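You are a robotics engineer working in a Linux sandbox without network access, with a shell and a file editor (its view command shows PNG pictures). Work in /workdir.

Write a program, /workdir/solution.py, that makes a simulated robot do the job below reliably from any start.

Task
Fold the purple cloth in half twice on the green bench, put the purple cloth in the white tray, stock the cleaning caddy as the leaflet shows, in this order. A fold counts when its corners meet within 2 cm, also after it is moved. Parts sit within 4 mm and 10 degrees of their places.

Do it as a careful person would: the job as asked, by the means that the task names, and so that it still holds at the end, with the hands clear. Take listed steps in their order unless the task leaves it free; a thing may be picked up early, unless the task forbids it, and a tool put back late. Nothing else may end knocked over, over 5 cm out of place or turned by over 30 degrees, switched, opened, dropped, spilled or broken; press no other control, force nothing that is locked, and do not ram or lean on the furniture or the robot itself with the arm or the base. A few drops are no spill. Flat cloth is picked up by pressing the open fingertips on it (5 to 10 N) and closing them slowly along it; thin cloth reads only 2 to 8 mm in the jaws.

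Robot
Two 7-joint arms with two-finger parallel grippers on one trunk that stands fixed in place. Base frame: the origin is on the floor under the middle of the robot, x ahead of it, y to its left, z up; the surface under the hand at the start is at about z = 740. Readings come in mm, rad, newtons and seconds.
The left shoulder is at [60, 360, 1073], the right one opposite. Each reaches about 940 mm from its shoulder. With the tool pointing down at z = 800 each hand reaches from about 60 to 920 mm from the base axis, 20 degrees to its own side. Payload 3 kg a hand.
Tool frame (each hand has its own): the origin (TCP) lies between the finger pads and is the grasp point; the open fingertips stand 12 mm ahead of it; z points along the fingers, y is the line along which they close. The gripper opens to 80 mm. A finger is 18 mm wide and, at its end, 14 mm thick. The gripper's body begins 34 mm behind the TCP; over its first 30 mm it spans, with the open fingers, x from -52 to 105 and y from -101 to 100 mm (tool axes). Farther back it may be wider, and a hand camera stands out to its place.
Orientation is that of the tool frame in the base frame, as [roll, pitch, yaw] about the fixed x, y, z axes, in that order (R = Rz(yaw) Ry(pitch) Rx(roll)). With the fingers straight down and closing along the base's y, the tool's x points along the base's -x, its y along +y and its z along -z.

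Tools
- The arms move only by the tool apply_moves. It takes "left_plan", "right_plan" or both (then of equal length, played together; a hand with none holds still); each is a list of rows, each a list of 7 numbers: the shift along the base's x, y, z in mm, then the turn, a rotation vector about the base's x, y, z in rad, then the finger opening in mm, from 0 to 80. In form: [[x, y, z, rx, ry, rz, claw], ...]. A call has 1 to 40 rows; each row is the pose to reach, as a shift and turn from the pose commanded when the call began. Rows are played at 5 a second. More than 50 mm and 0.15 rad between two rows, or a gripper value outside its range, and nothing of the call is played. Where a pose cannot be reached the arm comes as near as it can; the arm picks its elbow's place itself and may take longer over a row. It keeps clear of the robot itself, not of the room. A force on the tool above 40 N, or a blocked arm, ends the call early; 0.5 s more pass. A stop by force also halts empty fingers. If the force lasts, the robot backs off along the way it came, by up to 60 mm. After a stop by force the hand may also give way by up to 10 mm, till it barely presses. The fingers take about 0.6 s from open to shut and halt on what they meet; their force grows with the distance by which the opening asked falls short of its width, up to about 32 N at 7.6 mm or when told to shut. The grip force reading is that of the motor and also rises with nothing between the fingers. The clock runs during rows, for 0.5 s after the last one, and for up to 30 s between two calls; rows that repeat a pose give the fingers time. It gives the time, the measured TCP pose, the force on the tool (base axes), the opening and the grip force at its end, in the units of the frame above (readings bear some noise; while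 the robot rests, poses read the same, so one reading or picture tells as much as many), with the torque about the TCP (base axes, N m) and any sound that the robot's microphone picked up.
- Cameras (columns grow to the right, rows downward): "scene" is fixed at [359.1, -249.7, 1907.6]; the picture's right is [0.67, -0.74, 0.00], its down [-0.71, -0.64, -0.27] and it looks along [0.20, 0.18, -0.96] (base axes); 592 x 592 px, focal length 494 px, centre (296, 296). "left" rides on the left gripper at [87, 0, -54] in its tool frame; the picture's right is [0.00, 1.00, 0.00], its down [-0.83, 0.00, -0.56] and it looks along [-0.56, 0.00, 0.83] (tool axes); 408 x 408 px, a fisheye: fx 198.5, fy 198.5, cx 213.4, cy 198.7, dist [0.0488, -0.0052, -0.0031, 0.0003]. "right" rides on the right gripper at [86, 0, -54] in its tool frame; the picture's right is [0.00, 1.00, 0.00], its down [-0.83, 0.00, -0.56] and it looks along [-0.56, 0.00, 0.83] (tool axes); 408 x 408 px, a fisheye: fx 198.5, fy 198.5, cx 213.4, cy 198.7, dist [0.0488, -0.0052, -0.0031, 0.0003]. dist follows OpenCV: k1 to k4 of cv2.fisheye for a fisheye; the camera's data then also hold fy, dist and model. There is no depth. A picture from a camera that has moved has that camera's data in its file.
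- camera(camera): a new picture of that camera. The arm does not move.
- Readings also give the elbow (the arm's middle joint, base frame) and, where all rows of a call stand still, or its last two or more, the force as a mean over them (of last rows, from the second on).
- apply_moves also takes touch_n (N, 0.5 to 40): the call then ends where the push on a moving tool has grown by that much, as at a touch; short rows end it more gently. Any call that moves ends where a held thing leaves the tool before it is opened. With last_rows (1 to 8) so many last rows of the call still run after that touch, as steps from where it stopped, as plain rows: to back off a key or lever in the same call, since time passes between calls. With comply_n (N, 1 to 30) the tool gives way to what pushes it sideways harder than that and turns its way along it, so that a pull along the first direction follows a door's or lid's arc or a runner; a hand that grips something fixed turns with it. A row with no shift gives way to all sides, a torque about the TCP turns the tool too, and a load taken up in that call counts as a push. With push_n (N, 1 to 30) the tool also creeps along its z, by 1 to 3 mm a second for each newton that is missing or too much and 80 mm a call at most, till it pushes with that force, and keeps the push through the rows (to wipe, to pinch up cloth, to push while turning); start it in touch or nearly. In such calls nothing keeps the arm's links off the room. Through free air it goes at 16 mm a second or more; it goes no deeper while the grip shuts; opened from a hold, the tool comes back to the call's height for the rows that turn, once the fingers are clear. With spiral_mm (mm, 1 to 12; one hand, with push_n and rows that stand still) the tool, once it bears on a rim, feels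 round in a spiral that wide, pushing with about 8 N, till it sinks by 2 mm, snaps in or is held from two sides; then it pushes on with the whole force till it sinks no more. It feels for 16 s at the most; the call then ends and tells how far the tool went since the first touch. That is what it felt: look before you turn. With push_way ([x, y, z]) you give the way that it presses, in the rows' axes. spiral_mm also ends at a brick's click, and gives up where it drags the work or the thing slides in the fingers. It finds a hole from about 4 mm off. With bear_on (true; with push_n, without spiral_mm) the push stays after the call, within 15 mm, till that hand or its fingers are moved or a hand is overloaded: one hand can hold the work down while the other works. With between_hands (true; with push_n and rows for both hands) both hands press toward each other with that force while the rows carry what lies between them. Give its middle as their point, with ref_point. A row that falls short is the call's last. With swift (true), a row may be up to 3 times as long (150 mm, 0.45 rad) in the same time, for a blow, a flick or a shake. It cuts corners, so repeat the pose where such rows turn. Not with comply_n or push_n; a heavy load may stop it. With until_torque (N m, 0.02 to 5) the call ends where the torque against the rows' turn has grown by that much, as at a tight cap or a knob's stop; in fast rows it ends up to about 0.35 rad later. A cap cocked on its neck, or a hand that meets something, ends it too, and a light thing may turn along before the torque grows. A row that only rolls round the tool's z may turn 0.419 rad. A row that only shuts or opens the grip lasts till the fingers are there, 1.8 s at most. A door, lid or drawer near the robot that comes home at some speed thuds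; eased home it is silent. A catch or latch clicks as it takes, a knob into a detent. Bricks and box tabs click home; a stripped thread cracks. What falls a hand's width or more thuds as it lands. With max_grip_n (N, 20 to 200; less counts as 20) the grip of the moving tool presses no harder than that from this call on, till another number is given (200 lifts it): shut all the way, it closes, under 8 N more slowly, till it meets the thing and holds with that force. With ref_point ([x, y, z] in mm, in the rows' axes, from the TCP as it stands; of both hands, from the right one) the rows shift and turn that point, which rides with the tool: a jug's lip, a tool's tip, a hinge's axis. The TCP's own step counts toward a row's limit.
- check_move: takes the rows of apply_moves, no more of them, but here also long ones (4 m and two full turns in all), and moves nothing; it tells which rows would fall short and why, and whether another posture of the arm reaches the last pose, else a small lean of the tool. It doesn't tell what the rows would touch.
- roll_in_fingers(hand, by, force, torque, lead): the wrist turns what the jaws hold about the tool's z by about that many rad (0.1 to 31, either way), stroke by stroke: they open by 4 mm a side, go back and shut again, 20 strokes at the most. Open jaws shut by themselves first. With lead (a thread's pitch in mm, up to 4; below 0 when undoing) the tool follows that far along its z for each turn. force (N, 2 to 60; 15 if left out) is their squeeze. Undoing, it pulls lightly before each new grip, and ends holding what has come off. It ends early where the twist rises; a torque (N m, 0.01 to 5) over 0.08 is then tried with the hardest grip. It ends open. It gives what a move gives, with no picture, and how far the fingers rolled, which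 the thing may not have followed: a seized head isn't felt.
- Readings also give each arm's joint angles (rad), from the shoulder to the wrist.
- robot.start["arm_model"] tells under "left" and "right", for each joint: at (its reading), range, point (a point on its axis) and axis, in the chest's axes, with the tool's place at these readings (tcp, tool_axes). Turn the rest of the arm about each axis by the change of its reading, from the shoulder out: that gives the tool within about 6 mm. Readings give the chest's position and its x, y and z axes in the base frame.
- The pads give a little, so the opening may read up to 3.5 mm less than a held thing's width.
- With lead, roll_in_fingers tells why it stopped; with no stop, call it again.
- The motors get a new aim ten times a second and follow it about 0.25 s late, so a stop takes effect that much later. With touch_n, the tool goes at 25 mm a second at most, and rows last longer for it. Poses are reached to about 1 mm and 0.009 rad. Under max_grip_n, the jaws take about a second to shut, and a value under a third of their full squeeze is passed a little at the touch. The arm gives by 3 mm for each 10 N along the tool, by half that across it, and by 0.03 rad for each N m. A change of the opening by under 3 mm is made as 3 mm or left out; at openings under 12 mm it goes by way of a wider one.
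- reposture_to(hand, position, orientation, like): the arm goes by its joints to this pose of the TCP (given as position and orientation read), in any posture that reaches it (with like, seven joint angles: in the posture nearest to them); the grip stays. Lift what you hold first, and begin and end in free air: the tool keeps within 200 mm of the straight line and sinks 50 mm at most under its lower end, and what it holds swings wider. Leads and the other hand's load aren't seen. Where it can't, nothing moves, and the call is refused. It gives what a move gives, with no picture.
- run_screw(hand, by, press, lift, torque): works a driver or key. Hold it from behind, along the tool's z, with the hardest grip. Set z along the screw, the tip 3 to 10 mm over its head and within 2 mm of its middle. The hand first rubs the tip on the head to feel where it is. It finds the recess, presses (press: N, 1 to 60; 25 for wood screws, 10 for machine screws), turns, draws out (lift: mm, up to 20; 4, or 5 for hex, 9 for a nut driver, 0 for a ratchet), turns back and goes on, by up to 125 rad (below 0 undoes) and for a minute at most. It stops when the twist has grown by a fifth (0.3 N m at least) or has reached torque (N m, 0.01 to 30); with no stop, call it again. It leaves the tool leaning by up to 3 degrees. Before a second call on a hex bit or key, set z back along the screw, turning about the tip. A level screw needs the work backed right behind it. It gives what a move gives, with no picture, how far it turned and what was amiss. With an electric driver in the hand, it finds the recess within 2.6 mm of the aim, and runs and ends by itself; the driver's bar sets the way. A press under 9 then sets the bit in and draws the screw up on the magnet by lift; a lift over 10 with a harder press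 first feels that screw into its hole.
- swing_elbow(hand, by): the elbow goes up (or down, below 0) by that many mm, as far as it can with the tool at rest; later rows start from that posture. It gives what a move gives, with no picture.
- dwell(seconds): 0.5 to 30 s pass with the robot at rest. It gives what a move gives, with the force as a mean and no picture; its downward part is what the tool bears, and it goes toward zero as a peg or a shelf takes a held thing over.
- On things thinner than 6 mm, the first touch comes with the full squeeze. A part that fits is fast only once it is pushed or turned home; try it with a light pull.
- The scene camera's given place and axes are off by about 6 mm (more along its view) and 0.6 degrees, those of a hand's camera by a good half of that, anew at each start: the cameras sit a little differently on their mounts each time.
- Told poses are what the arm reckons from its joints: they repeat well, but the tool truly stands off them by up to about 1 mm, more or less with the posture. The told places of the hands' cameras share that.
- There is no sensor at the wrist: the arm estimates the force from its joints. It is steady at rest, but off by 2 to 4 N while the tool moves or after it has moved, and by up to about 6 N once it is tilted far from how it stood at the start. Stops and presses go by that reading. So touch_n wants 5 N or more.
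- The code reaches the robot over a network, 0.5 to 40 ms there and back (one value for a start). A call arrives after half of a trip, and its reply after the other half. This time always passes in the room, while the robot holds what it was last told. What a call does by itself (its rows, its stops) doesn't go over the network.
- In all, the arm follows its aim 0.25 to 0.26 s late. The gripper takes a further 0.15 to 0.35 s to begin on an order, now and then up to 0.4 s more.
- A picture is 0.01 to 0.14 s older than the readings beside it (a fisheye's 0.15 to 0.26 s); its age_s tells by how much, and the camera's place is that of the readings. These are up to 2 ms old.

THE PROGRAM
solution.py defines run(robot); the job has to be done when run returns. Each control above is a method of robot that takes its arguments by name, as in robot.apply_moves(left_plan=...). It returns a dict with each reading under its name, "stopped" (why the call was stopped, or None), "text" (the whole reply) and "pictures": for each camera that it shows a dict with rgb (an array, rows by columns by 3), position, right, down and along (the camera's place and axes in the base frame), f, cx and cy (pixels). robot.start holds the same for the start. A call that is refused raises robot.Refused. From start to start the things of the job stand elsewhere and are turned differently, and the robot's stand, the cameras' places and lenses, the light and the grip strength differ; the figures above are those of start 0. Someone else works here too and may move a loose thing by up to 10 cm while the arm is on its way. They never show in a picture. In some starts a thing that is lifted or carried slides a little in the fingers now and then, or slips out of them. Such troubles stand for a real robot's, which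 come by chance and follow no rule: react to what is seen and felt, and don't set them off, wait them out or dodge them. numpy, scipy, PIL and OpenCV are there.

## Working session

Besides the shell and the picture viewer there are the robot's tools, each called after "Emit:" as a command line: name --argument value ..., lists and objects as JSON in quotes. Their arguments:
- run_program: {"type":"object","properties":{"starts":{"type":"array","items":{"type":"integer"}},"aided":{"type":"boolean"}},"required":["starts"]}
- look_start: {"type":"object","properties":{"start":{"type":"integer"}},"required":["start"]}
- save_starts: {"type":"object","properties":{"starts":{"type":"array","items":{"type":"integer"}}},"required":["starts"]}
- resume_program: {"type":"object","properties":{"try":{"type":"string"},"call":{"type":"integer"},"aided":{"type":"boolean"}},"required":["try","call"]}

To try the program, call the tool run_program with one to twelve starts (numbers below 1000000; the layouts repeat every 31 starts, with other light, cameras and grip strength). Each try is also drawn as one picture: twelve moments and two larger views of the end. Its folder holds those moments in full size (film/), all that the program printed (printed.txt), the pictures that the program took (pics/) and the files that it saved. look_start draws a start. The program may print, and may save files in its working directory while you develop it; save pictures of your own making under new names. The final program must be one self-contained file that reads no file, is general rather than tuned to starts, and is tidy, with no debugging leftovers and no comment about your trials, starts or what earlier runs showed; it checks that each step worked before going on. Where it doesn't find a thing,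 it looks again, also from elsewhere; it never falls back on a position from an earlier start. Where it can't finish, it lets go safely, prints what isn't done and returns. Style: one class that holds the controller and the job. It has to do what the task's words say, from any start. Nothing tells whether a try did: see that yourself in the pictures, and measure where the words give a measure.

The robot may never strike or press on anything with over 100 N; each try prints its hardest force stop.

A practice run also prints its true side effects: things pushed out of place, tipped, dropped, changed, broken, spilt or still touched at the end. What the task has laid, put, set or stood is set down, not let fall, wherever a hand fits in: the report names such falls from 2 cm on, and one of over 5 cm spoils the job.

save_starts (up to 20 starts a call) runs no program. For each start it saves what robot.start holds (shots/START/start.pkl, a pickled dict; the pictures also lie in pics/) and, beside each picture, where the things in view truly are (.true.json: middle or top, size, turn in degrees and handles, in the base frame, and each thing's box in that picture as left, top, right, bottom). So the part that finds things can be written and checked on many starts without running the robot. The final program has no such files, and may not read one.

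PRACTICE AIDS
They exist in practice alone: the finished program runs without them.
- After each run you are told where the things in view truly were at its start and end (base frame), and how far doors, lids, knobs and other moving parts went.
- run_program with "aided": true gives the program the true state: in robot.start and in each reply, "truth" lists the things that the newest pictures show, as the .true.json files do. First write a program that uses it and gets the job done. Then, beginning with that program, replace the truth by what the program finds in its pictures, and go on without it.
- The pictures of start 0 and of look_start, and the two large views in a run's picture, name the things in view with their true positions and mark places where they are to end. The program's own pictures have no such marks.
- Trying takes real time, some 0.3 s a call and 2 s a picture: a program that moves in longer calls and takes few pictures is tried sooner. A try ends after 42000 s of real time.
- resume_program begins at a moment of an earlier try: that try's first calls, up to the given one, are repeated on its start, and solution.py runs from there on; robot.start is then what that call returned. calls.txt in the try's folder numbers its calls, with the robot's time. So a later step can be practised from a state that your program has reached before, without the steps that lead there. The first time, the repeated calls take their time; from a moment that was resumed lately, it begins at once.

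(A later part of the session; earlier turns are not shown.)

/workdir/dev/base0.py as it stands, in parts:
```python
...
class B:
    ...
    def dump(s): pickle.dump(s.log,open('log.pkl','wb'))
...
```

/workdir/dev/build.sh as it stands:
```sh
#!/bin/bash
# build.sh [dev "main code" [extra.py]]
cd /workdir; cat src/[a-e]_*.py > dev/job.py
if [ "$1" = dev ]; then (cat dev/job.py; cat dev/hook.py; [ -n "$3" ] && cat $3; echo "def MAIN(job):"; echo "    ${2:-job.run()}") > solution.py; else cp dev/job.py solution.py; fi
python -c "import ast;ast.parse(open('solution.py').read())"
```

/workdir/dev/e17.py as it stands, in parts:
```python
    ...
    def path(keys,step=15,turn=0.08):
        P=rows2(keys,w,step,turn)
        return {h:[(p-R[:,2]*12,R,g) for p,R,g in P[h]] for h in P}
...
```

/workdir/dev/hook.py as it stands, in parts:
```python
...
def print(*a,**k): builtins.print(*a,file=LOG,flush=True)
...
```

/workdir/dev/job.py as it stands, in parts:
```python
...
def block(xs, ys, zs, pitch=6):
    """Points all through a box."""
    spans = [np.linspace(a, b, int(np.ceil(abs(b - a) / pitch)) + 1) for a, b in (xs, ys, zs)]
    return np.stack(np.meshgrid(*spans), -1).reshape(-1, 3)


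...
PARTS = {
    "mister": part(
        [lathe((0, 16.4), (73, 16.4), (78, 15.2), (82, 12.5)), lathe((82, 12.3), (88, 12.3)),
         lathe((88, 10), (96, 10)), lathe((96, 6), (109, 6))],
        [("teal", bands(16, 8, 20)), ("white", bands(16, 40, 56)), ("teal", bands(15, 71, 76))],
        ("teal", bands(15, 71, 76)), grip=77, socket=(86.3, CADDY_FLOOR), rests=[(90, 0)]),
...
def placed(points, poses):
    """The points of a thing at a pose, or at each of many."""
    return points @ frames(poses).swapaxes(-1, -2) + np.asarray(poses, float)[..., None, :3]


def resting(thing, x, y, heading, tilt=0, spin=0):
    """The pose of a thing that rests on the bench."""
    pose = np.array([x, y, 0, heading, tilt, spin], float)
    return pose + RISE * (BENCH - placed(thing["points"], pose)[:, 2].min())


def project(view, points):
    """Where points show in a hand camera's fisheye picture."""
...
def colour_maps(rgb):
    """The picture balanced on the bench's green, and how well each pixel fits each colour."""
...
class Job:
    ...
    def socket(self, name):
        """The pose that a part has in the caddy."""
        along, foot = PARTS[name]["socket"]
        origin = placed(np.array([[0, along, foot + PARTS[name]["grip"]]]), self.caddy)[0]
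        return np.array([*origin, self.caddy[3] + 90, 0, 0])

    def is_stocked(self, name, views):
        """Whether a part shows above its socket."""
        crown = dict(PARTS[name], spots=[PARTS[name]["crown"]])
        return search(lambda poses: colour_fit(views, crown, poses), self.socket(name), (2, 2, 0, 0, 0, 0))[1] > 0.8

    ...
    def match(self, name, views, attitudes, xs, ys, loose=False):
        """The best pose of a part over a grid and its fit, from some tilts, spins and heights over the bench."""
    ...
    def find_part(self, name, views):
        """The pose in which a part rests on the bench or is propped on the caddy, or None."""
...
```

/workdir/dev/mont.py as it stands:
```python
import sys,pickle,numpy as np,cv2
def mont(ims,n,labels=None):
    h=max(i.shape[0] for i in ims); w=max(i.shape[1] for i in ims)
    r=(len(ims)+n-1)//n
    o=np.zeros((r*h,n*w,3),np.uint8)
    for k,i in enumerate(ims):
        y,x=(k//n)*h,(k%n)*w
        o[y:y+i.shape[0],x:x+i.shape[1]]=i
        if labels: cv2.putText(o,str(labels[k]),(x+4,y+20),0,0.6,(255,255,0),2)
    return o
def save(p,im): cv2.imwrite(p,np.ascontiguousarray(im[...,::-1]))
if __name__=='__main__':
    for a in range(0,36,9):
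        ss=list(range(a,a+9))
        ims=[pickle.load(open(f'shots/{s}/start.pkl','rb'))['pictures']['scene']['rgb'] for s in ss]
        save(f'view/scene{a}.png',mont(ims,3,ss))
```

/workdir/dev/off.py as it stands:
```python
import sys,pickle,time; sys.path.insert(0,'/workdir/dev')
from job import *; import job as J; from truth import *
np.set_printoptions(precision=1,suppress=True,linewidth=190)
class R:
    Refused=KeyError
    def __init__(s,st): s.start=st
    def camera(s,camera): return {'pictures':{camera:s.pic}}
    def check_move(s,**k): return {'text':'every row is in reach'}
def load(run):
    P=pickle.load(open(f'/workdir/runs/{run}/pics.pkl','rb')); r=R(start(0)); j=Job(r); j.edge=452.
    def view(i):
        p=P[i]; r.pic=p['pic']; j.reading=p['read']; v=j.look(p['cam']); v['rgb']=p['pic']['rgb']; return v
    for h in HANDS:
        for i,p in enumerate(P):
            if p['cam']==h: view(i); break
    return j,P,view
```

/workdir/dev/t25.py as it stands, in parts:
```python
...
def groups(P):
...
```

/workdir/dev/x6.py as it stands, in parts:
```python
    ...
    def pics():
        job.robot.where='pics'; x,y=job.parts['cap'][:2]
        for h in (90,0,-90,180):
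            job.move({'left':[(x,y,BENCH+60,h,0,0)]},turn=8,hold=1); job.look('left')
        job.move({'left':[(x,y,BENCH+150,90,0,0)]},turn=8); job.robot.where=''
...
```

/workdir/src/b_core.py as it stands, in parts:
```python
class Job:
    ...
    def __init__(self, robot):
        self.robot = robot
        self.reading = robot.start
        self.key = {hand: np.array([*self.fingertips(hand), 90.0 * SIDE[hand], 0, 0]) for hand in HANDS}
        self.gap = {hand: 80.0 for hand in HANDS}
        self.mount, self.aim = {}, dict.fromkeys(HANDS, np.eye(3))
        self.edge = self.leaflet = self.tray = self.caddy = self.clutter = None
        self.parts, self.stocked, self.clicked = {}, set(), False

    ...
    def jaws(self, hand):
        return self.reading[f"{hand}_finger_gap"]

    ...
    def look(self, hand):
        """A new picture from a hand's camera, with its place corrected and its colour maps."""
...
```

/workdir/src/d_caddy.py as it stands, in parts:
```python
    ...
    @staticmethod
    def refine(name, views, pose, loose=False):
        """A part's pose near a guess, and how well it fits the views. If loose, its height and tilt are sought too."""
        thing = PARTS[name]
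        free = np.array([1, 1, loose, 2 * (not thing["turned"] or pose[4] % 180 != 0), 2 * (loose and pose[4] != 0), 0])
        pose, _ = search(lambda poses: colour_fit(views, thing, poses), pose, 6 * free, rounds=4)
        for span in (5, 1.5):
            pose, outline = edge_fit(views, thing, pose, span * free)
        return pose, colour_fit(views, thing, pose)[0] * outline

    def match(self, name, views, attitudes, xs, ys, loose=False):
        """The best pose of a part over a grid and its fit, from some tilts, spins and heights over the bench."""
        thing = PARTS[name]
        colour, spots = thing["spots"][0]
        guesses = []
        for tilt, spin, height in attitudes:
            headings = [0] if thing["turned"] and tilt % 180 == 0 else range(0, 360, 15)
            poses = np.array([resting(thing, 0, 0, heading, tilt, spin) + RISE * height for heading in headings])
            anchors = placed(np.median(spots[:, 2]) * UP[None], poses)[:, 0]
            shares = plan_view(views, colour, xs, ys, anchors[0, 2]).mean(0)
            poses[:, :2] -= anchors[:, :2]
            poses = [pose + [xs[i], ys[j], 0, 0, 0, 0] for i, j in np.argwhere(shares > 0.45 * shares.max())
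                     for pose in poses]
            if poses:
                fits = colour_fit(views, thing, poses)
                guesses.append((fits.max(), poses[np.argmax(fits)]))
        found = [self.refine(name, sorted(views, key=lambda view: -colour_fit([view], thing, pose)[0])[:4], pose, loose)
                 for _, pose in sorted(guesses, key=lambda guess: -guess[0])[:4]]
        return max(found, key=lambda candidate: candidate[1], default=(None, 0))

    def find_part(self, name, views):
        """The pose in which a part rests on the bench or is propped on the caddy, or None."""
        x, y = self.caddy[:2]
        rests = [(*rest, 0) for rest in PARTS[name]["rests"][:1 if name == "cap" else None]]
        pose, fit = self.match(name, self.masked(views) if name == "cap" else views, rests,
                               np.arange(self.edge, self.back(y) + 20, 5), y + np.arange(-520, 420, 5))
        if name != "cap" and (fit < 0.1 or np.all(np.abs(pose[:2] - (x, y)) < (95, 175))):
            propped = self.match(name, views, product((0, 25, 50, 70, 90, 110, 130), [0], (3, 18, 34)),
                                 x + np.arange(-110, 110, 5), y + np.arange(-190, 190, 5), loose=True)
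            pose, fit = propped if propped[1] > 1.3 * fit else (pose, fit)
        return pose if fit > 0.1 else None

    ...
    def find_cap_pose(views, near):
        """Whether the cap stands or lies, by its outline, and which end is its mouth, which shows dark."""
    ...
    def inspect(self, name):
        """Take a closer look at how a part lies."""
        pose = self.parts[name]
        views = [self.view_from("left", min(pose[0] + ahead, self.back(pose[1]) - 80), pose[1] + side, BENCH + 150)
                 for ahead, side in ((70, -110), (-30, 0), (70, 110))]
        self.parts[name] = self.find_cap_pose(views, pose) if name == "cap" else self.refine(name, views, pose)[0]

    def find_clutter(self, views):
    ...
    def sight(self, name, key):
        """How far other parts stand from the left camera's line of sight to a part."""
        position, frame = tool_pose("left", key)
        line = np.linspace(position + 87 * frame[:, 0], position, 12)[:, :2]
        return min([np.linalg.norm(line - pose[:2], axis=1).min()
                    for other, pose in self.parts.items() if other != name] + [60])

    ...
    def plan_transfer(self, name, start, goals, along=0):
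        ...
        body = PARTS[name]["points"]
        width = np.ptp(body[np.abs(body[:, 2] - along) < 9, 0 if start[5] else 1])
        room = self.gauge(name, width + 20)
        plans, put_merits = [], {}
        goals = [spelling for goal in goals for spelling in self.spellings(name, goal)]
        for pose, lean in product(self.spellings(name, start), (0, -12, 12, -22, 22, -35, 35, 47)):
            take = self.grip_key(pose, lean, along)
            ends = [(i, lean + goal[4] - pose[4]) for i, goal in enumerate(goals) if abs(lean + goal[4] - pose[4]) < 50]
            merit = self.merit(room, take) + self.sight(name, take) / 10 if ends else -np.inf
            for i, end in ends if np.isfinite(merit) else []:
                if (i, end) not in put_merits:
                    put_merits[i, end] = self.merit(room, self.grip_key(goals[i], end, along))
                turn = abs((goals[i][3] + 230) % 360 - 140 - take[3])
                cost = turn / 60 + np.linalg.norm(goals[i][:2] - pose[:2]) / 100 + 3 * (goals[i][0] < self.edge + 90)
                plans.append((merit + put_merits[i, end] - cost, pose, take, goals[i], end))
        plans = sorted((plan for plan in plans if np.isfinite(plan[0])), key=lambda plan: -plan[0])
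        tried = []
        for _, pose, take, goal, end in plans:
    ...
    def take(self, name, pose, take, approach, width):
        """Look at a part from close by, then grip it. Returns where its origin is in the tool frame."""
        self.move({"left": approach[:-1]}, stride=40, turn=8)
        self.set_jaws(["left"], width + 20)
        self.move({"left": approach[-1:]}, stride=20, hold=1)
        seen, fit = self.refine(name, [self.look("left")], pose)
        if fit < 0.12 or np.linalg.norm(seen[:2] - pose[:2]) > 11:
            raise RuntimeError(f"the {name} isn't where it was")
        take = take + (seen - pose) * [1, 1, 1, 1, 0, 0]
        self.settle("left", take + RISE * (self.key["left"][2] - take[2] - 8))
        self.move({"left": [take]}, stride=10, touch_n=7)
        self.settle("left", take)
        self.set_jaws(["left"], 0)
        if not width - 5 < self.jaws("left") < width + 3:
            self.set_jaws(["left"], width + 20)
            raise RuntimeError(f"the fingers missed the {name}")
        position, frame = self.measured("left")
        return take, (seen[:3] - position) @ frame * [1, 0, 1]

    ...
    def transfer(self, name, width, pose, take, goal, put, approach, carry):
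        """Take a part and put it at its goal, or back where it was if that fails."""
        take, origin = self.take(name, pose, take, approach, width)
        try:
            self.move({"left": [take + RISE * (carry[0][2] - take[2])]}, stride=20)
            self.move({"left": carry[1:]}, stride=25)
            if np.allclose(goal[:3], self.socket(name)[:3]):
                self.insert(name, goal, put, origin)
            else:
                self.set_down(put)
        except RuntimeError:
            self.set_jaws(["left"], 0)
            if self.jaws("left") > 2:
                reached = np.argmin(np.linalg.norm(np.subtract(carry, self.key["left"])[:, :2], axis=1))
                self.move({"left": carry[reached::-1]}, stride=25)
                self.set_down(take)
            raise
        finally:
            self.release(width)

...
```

View /workdir/view/a.png

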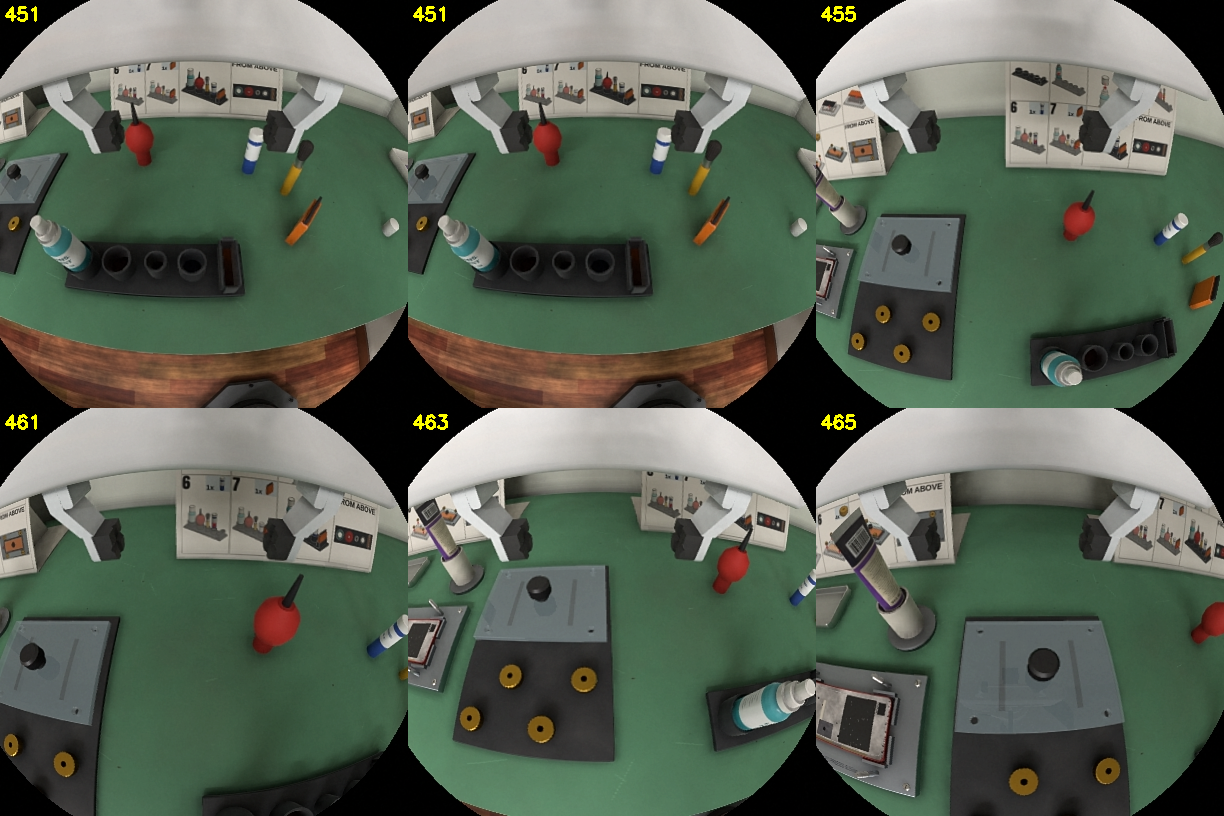

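```bash
cd /workdir/dev; nproc; ls ../runs | grep -E "^0(6[5-9]|7)" | tr '\n' ' '; cat > t33.py <<'E'
from off import *
from t25 import groups
from multiprocessing import Pool
import glob,os
NAMES={'mister':'teal mister','cap':'white mister cap','blower':'red dust blower','brush':'yellow lens brush','swab tube':'blue swab tube','squeegee':'orange squeegee'}
def mid(n,pose):
    z=PARTS[n]['points'][:,2]; return placed(np.array([[0,0,(z.min()+z.max())/2]]),pose)[0]
def erase(views,t,r):
    out=[]
    for v in views:
        c=np.array(t['centre']); pts=c+block((-r,r),(-r,r),(-12 if t['tilt']>30 else 740-c[2],30 if t['tilt']>30 else c[2]-735),20)
        m=np.zeros(v['rgb'].shape[:2],np.uint8); cv2.fillConvexPoly(m,cv2.convexHull(project(v,pts).round().astype(np.int32)),1)
        rgb=v['rgb'].copy(); g=v['green']>0.8; rgb[m>0]=np.median(rgb[g],0); out.append(dict(v,**colour_maps(rgb)))
    return out
def one(run):
    j,P,view=load(run); res=[]; G=groups(P); last={}; j.edge=447.
    fits={}
    om=j.match
    def m(name,*a,**k):
        r=om(name,*a,**k); fits.setdefault(name,[]).append(r); return r
    j.match=m
    for gi,g in enumerate(G):
        T=P[g[-1]]['truth']
        if len(g)<5: continue
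        views=[view(i) for i in g]; c=T['cleaning caddy']; j.caddy=np.array([*c['centre'][:2],740,c['yaw']+90,0,0]); j.leaflet=(0,T['leaflet']['centre'][0]-96)
        j.stocked={n for n in PARTS if j.is_stocked(n,views[:2])}; j.parts={n:j.socket(n) for n in j.stocked}
        changed=[n for n in PARTS if n not in j.stocked and last.get(n)!=(tuple(np.round(np.array(T[NAMES[n]]['centre'])/5)),T[NAMES[n]]['tilt']//5)]
        if not changed: continue
        for n in sorted(PARTS.keys()-j.stocked,key=lambda n:n=='cap'):
            t=T[NAMES[n]]; last[n]=(tuple(np.round(np.array(t['centre'])/5)),t['tilt']//5)
            if n not in changed and not ('cap' in changed and n in('mister','swab tube')): continue
            fits.clear(); pose=j.find_part(n,views[:5])
            fit=next((f for p,f in fits[n] if p is pose),max(f for p,f in fits[n]))
            err=None if pose is None else np.linalg.norm(mid(n,pose)-t['centre'])
            false=None
            if gi==0:
                fits.clear(); j.find_part(n,erase(views[:5],t,30)); p,f=max(fits[n],key=lambda r:r[1]); false=(round(float(f),2),None if p is None else (p[:3]-j.caddy[:3]).round().tolist())
            if pose is not None: j.parts[n]=pose
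            if n in changed: res.append((run,P[g[0]]['call'],n,round(float(fit),2),err,t['tilt'],(np.array(t['centre'])-j.caddy[:3]).round().tolist(),false))
    return res
if __name__=='__main__':
    runs=[os.path.basename(d) for a in sys.argv[1:] for d in glob.glob(f'/workdir/runs/{a}*') if os.path.exists(d+'/pics.pkl')]
    R=[x for r in Pool(8).map(one,runs,1) for x in r]; pickle.dump(R,open('t33.pkl','wb'))
    for n in PARTS:
        X=[x for x in R if x[2]==n]; ok=[x for x in X if x[4] is not None and x[4]<10]
        print(n,len(X),'standing',np.percentile([x[3] for x in ok if x[5]<5],[0,10,50])*100,'fallen',sorted(int(x[3]*100) for x in ok if x[5]>=5),'\n   false',sorted((x[7] for x in X if x[7]),key=lambda f:-f[0])[:5])
        for x in X:
            if x not in ok: print('     ',x[0],x[1],x[3],x[4] and round(x[4]),x[5:7])
E
time OMP_NUM_THREADS=1 timeout 570 python t33.py 068 071
```

```text
2
065_start14 066_start14 067_start14 068_start11 068_start14 068_start24 068_start25 068_start26 068_start27 068_start28 068_start7 069_start1 069_start11 069_start2 069_start29 069_start3 069_start30 070_start1 070_start11 070_start29 070_start3 070_start30 070_start6 071_start1 071_start11 071_start29 071_start3 071_start30 071_start6 mister 30 standing [13.  33.1 48. ] fallen [15, 27, 28, 35, 48, 51, 53, 53, 55, 62] 
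   false [(0.0, [-42.0, 73.0, 115.0]), (0.0, [-1.0, 81.0, 77.0]), (0.0, [-41.0, 71.0, 113.0]), (0.0, [154.0, -138.0, 24.0]), (0.0, [-0.0, 88.0, 77.0])]
cap 27 standing [39.  51.8 65. ] fallen [24, 35, 43, 59, 63] 
   false [(0.14, [110.0, 230.0, 27.0]), (0.13, [110.0, 228.0, 27.0]), (0.13, [108.0, 231.0, 27.0]), (0.12, [110.0, 230.0, 27.0]), (0.12, [107.0, 232.0, 27.0])]
      071_start11 419 0.12 648 (0, [42.0, -414.0, 13.0])
      071_start1 517 0.12 563 (0, [-42.0, -310.0, 13.0])
      071_start30 356 0.09 None (0, [51.0, -420.0, 13.0])
blower 25 standing [31.  49.9 59. ] fallen [52, 56, 56, 59, 60] 
   false [(0.02, [0.0, 29.0, 98.0]), (0.02, [-1.0, 32.0, 113.0]), (0.02, [2.0, 32.0, 116.0]), (0.01, [3.0, 36.0, 102.0]), (0.01, [10.0, 35.0, 97.0])]
brush 25 standing [35.  49.1 54.5] fallen [53, 56, 62, 65] 
   false [(0.12, [80.0, 307.0, 9.0]), (0.12, [78.0, 307.0, 9.0]), (0.12, [80.0, 308.0, 9.0]), (0.11, [78.0, 284.0, 9.0]), (0.11, [73.0, 289.0, 9.0])]
      071_start3 446 0.1 271 (116, [-13.0, 8.0, 29.0])
      071_start3 619 0.13 237 (117, [-10.0, 8.0, 30.0])
      071_start3 773 0.27 106 (117, [-11.0, 8.0, 30.0])
swab tube 24 standing [36. 41. 53.] fallen [62, 64] 
   false [(0.01, [55.0, -59.0, 40.0]), (0.01, [-22.0, -11.0, 11.0]), (0.0, [-22.0, -4.0, 14.0]), (0.0, None), (0.0, [-33.0, -9.0, 28.0])]
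      071_start30 662 0.09 None (0, [50.0, -419.0, 41.0])
squeegee 23 standing [25. 36. 45.] fallen [56, 64] 
   false [(0.06, [-20.0, -97.0, 26.0]), (0.05, [-21.0, -95.0, 26.0]), (0.05, [19.0, -97.0, 26.0]), (0.04, [-126.0, -135.0, 26.0]), (0.04, [-19.0, -97.0, 26.0])]
real	3m49.969s
user	7m14.243s
sys	0m3.772s
```

```bash
cd /workdir; for s in 29 6; do grep -m1 -B7 -A1 "isn't where" runs/071_start$s/log.txt | sed -E 's/ +/ /g' | cut -c1-250; done;  grep -m1 -B7 -A1 "missed the blower" runs/071_start11/log.txt | sed -E 's/ +/ /g'| cut -c1-250
```

```text
DROP mister at [ 12. 68.3 900. ]
Looking again, as dropped.
#146 t262 survey caddy err [-0.2 -0.7 0.1] back 887/886.0 clutter 2226 stocked 0 | mister [307.2 90. 0. ] err [ 0.1 -0.3 -0.6] true ([662, 299, 757], 37.0, 90)
#152 t273 inspect mister None | true ([662, 299, 757], 37.0, 90)
#152 t273 plan_transfer mister None | true ([662, 299, 757], 37.0, 90)
#152 t273 plan_transfer mister None | true ([662, 299, 757], 37.0, 90)
#153 t273 plan_transfer mister take [639.6 328.5 745.4 37. 0. -22. ] put [642.8 -8.8 745.4 -50. 0. -22. ] carry z [840, 840, 840, 840, 840] | true ([662, 299, 757], 37.0, 90)
Looking again, as the mister isn't where it was.
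#169 t291 survey caddy err [ 0.3 -0.8 0.2] back 887/886.0 clutter 2214 stocked 0 | mister [307.1 90. 0. ] err [ 0.3 0.2 -0.6] true ([662, 299, 757], 37.0, 90)
DROP mister at [ 40.3 58.7 860. ]
Looking again, as dropped.
#150 t264 survey caddy err [ 0. -1.9 -0.1] back 903/899.0 clutter 2175 stocked 0 | mister [-4.8 90. 0. ] err [ 0.4 -1.2 -0.6] true ([660, 384, 757], 85.0, 90) | brush [45.4 89. 0. ] err [-0.1 -1.8 0.1] true ([697, 457, 749], -46.0, 89)
#156 t275 inspect mister None | true ([660, 384, 757], 85.0, 90)
#156 t275 plan_transfer mister None | true ([660, 384, 757], 85.0, 90)
#156 t275 plan_transfer mister None | true ([660, 384, 757], 85.0, 90)
#157 t275 plan_transfer mister take [618.5 386. 744.4 85.1 0. 0. ] put [571. 125. 744.4 25. 0. 0. ] carry z [840, 840, 840, 840, 840] | true ([660, 384, 757], 85.0, 90)
Looking again, as the mister isn't where it was.
#173 t291 survey caddy err [-0.1 -1.7 -0.1] back 903/899.0 clutter 2175 stocked 0 | mister [355.3 90. 0. ] err [ 0.8 -1.4 -0.6] true ([660, 384, 757], 85.0, 90) | brush [45.5 89. 0. ] err [ 0.3 -2. 0.1] true ([697, 457, 749], -46.0, 89)
DROP blower at [198.7 36.1 880. ]
Looking again, as dropped.
#573 t877 survey caddy err [-0.3 0.7 0.4] back 907/908.0 clutter 2640 stocked 2 | blower [289.3 79. 0. ] err [-1. 0.8 -0.2] true ([714, 206, 765], 20.0, 78)
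#579 t886 inspect blower None | true ([714, 206, 765], 20.0, 78)
#579 t886 plan_transfer blower None | true ([714, 206, 765], 20.0, 78)
#579 t886 plan_transfer blower None | true ([714, 206, 765], 20.0, 78)
#580 t886 plan_transfer blower take [698.6 248.9 743.9 19. 0. 0. ] put [711.2 369.3 743.9 25. 0. 0. ] carry z [820, 820, 820, 820, 820] | true ([714, 206, 765], 20.0, 78)
Looking again, as the fingers missed the blower.
#603 t914 survey caddy err [-0.4 0.6 0.7] back 907/908.0 clutter 2634 stocked 2 | blower [290.8 79. 0. ] err [-0.9 0.6 0.8] true ([716, 206, 764], 20.0, 78)
```

```bash
cd /workdir/dev; cat > t34.py <<'E'
from off import *
from mont import *
ims=[];names=[]
for run,call,name,pose in (('071_start29',157,'mister',None),('071_start6',161,'mister',None),('071_start11',584,'blower',None)):
    j,P,view=load(run); i=min((i for i,p in enumerate(P) if p['where'].startswith('take')),key=lambda i:abs(P[i]['call']-call)); v=view(i); print(P[i]['call'],P[i]['read']['left_finger_gap'],P[i]['read']['left_position'])
    ims.append(np.clip(v['rgb'][::-1,::-1]*1.3,0,255).astype(np.uint8).copy()); names.append(run)
save('/workdir/view/a.png',mont(ims,3,names))
E
python t34.py; sed -n 581,592p ../runs/071_start11/calls.txt | tr '\n' ';'; ls ../runs/071_start11
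```

```text
157 53.0 [636.8, 332.6, 805.7]
161 52.8 [619.4, 386.2, 806.6]
584 46.2 [698.1, 249.2, 816.7]
581 888.8 s apply_moves;582 890.5 s apply_moves;583 891.4 s apply_moves;584 891.4 s camera;585 892.4 s apply_moves;586 893.3 s apply_moves;587 896.0 s apply_moves;588 896.9 s apply_moves;589 897.8 s apply_moves;590 899.4 s apply_moves;591 900.5 s apply_moves;592 902.7 s apply_moves;calls.txt
film
film.png
log.txt
pics
pics.pkl
printed.txt
solution.py
```

View /workdir/view/a.png

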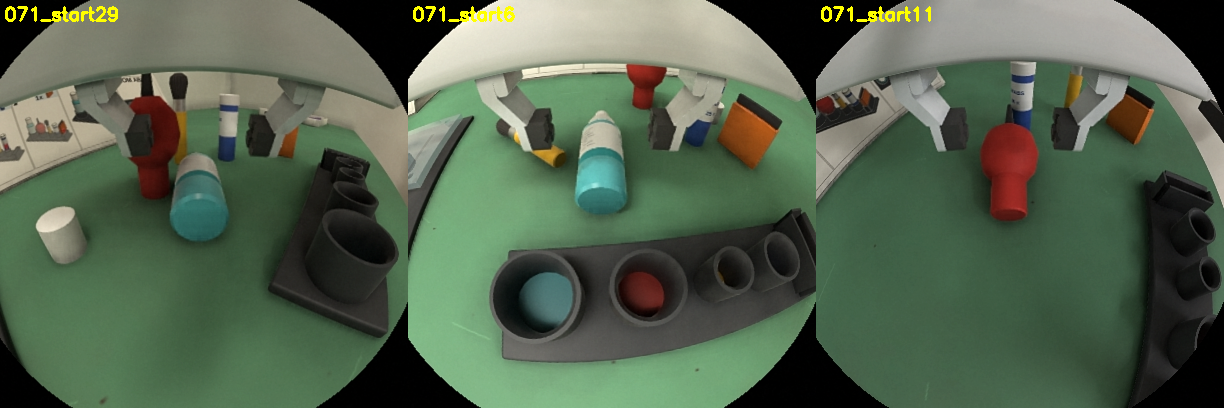

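```bash
cd /workdir; bash dev/build.sh dev "import builtins; builtins.print(job.jaws('left'), job.reading['left_grip_force'], job.reading['left_position'], job.reading['left_force']); job.mount['left']=np.zeros(3); job.look('left')"
```

```text
(no output)
```

Emit:
resume_program --try "071_start11" --call 590 --aided true

```text
start 11: the program ran to its end; ended at 899 s after 1 calls; force stops 0; side effects: dp plate was pushed out of place; sc blower is still touched; picture: runs/072_start11/film.png
truly, at the start (base frame, mm): purple cloth middle [682.0, -113.0, 741.0], its own corners [[472.0, 28.0, 741.0], [539.0, -321.0, 741.0], [889.0, -250.0, 741.0], [824.0, 90.0, 741.0]], 100% lying open; green bench top [797.0, 283.0, 740.0], turned -90.0 degrees; tray top [710.0, -454.0, 744.0], turned -90.0 degrees; teal mister middle [857.0, 351.0, 794.0], turned -15.0 degrees; red dust blower middle [684.0, 366.0, 799.0], turned -172.0 degrees; yellow lens brush middle [776.0, 346.0, 792.0], turned -84.0 degrees; blue swab tube middle [723.0, 139.0, 781.0], turned 155.0 degrees; orange squeegee middle [777.0, 239.0, 771.0], turned -95.0 degrees; white mister cap middle [804.0, 181.0, 753.0], turned 14.0 degrees; brass thumb nut middle [547.0, 658.0, 753.0], turned -90.0 degrees; brass thumb nut middle [547.0, 578.0, 753.0], turned -90.0 degrees; brass thumb nut middle [599.0, 618.0, 753.0], turned -90.0 degrees; white tray middle [710.0, -454.0, 755.0], turned -90.0 degrees; brass thumb nut middle [599.0, 538.0, 753.0], turned -90.0 degrees; clamp rest middle [652.0, 598.0, 746.0], turned -90.0 degrees; red frame middle [637.0, 833.0, 756.0], turned 180.0 degrees
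truly, at the end (base frame, mm): purple cloth middle [697.0, -452.0, 747.0], its own corners [[610.0, -374.0, 750.0], [610.0, -369.0, 745.0], [606.0, -372.0, 747.0], [608.0, -370.0, 748.0]], 26% lying open; green bench top [797.0, 283.0, 740.0], turned -90.0 degrees; tray top [710.0, -454.0, 744.0], turned -90.0 degrees; teal mister middle [547.0, 374.0, 802.0], turned -83.0 degrees; red dust blower middle [714.0, 205.0, 765.0], turned 20.0 degrees; yellow lens brush middle [674.0, 83.0, 792.0], turned -83.0 degrees; blue swab tube middle [723.0, 138.0, 781.0], turned 155.0 degrees; orange squeegee middle [599.0, 84.0, 771.0], turned -135.0 degrees; white mister cap middle [547.0, 374.0, 849.0], turned 180.0 degrees; cleaning caddy middle [547.0, 288.0, 757.0], turned -90.0 degrees; clear press plate middle [704.0, 502.0, 766.0], turned -88.0 degrees; leaflet middle [1004.0, 226.0, 873.0], turned -91.0 degrees; brass thumb nut middle [599.0, 538.0, 753.0], turned -90.0 degrees; clamp rest middle [652.0, 598.0, 746.0], turned -90.0 degrees; brass thumb nut middle [547.0, 578.0, 753.0], turned -90.0 degrees; brass thumb nut middle [599.0, 618.0, 753.0], turned -90.0 degrees
20.2 33.5 [698.2, 249.4, 756.1] [1.0, -1.4, 0.0]
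```

```bash
cd /workdir/dev; cat > t35.py <<'E'
from off import *
from multiprocessing import Pool
import glob,os,re
from t33 import NAMES,mid
def arr(s): return np.array([float(x) for x in s.split()])
def one(run):
    j,P,view=load(run); res=[]; seen=set()
    I=[i for i,p in enumerate(P) if p['where'].startswith('inspect')]
    for a in range(0,len(I)-2,3):
        g=I[a:a+3]; n=P[g[0]]['where'].split(':')[1]; t=P[g[-1]]['truth'][NAMES[n]]; c=np.array(t['centre'])
        at=np.array(P[g[1]]['read']['left_position']); key=(n,tuple(np.round(at/8)))
        if key in seen: continue
        seen.add(key); views=[view(i) for i in g]; true=abs(at[1]-c[1])<70
        j.caddy=np.array([*P[g[-1]]['truth']['cleaning caddy']['centre'][:2],740,0,0,0])
        rests=[(*r,0) for r in PARTS[n]['rests'][:1 if n=='cap' else None]]
        x=c[0] if true else at[0]+30
        pose,fit=j.match(n,views,rests,x+np.arange(-60,60,5),(c[1] if true else at[1])+np.arange(-60,60,5))
        res.append((n,bool(true),int(fit*100),t['tilt']))
    return res
if __name__=='__main__':
    runs=[os.path.basename(d) for a in sys.argv[1:] for d in glob.glob(f'/workdir/runs/{a}*') if os.path.exists(d+'/pics.pkl')]
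    R=[x for r in Pool(2).map(one,runs,1) for x in r]
    for n in PARTS:
        print(n,'true',sorted((x[2],x[3]) for x in R if x[0]==n and x[1])[:12],'false',sorted(x[2] for x in R if x[0]==n and not x[1]))
E
time OMP_NUM_THREADS=1 timeout 570 python t35.py 068 069 070 071
```

```text
mister true [(34, 90), (40, 90), (41, 90), (50, 90), (51, 90), (51, 90), (51, 90), (51, 90), (53, 90), (53, 90), (54, 90), (58, 90)] false []
cap true [(41, 90), (43, 180), (44, 156), (44, 180), (47, 90), (47, 90), (47, 180), (49, 90), (50, 90), (51, 90), (53, 90), (54, 90)] false [0, 0]
blower true [(48, 78), (48, 78), (49, 78), (50, 78), (51, 78), (51, 78), (52, 78), (52, 78), (53, 78), (53, 78), (53, 78), (54, 78)] false []
brush true [(11, 88), (12, 88), (13, 67), (14, 117), (15, 116), (22, 84), (43, 84), (50, 89), (51, 89), (54, 89), (59, 89), (59, 89)] false [7, 9, 11, 12, 13, 13, 13, 13, 14]
swab tube true [(59, 89), (59, 89)] false []
squeegee true [(25, 61), (33, 99), (53, 90), (55, 90), (55, 90), (56, 90), (59, 90), (59, 90)] false []
real	1m5.171s
user	1m55.989s
sys	0m2.666s
```

```bash
cd /workdir; python - <<'E'
import re
p='src/d_caddy.py'; s=open(p).read()
def rep(a,b,n=1):
    global s
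    assert s.count(a)==n,(a,s.count(a)); s=s.replace(a,b)
rep('''    def refine(name, views, pose, loose=False):
        """A part's pose near a guess, and how well it fits the views. If loose, its height and tilt are sought too."""
        thing = PARTS[name]
''','''    def refine(thing, views, pose, loose=False):
        """A part's pose near a guess, and how well it fits the views. If loose, its height and tilt are sought too."""
''')
rep('self.refine(name, sorted(views','self.refine(thing, sorted(views')
rep('''        x, y = self.caddy[:2]
        rests =''','''        x, y = self.caddy[:2]
        least = 0.2 if name in ("cap", "brush") else 0.1  # White and yellow are colours of other things too.
        rests =''')
rep('(fit < 0.1 or np.all','(fit < least or np.all')
rep('return pose if fit > 0.1 else None','return pose if fit > least else None')
rep('''        self.parts[name] = self.find_cap_pose(views, pose) if name == "cap" else self.refine(name, views, pose)[0]
''','''        pose, fit = self.refine(PARTS[name], views, pose)
        if fit < 0.18:
            raise RuntimeError(f"the {name} isn't where it was")
        self.parts[name] = self.find_cap_pose(views, pose) if name == "cap" else pose
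''')
rep('''        seen, fit = self.refine(name, [self.look("left")], pose)
''','''        seen, fit = self.refine(dict(PARTS[name], spots=PARTS[name]["spots"][:2]), [self.look("left")], pose)
''')
rep('if not width - 5 < self.jaws("left") < width + 3:','if not min(width - 5, 0.7 * width) < self.jaws("left") < width + 3:')
rep('''            merit = self.merit(room, take) + self.sight(name, take) / 10 if ends else -np.inf
''','''            fresh = ends and all(np.abs(take - key).max() > 10 for key in self.missed)
            merit = self.merit(room, take) + self.sight(name, take) / 10 if fresh else -np.inf
''')
rep('''        take, origin = self.take(name, pose, take, approach, width)
        try:
''','''        self.missed.append(take)
        take, origin = self.take(name, pose, take, approach, width)
        self.missed.clear()
        try:
''')
open(p,'w').write(s)
p='src/b_core.py'; s=open(p).read()
rep('self.parts, self.stocked, self.clicked = {}, set(), False','self.parts, self.stocked, self.missed, self.clicked = {}, set(), [], False')
open(p,'w').write(s)
E
bash dev/build.sh; cd dev; cat > t36.py <<'E'
from off import *
from multiprocessing import Pool
import glob,os
from t33 import NAMES,mid
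def one(run):
    j,P,view=load(run); res=[]; seen=set()
    for i,p in enumerate(P):
        if not p['where'].startswith('take'): continue
        n=p['where'].split(':')[1]; t=p['truth'][NAMES[n]]; c=np.array(t['centre']); key=(n,tuple(np.round(c/8)))
        if key in seen or NAMES[n] not in p['fresh'] or (5<t['tilt'] and n!='mister') or n not in('cap','mister'): continue
        seen.add(key); v=[view(i)]
        best=None
        for h in ([0] if t['tilt']<5 else [t['yaw']-90,t['yaw']+90]):
            pose=resting(PARTS[n],0,0,h,0 if t['tilt']<5 else 90); pose[:2]+=(c-mid(n,pose))[:2]; true=pose.copy(); pose[:2]+=(2,-2)
            o=[]
            for k in (9,2):
                s,f=j.refine(dict(PARTS[n],spots=PARTS[n]['spots'][:k]),v,pose); o+=[np.linalg.norm((s-true)[:2]),f]
            if best is None or o[3]>best[3]: best=o
        res.append((n,t['tilt']>5,*best))
    return res
if __name__=='__main__':
    runs=[os.path.basename(d) for a in sys.argv[1:] for d in glob.glob(f'/workdir/runs/{a}*') if os.path.exists(d+'/pics.pkl')]
    R=[x for r in Pool(2).map(one,runs,1) for x in r]
    np.set_printoptions(precision=2)
    for n,f in (('cap',0),('mister',0),('mister',1)):
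        X=np.array([x[2:] for x in R if x[0]==n and x[1]==f]); print(n,f,len(X)); print(np.percentile(X,[0,10,50,90,100],axis=0).T)
E
OMP_NUM_THREADS=1 timeout 570 python t36.py 068 069 070 071
```

```text
cap 0 32
[[0.38 0.51 1.27 2.76 5.29]
 [0.   0.59 0.67 0.74 0.79]
 [0.38 0.51 1.27 2.76 5.28]
 [0.08 0.59 0.67 0.74 0.79]]
mister 0 38
[[0.11 0.4  1.4  2.84 3.48]
 [0.28 0.34 0.51 0.65 0.72]
 [0.11 0.4  1.4  2.84 3.48]
 [0.28 0.34 0.51 0.65 0.72]]
mister 1 26
[[ 0.26  0.38  1.05  2.38 20.65]
 [ 0.    0.    0.6   0.68  0.72]
 [ 0.26  0.38  1.03  2.5   8.38]
 [ 0.    0.28  0.62  0.68  0.72]]
```

```bash
cd /workdir; bash dev/build.sh dev "X(job,200)" dev/x8.py
```

```text
(no output)
```

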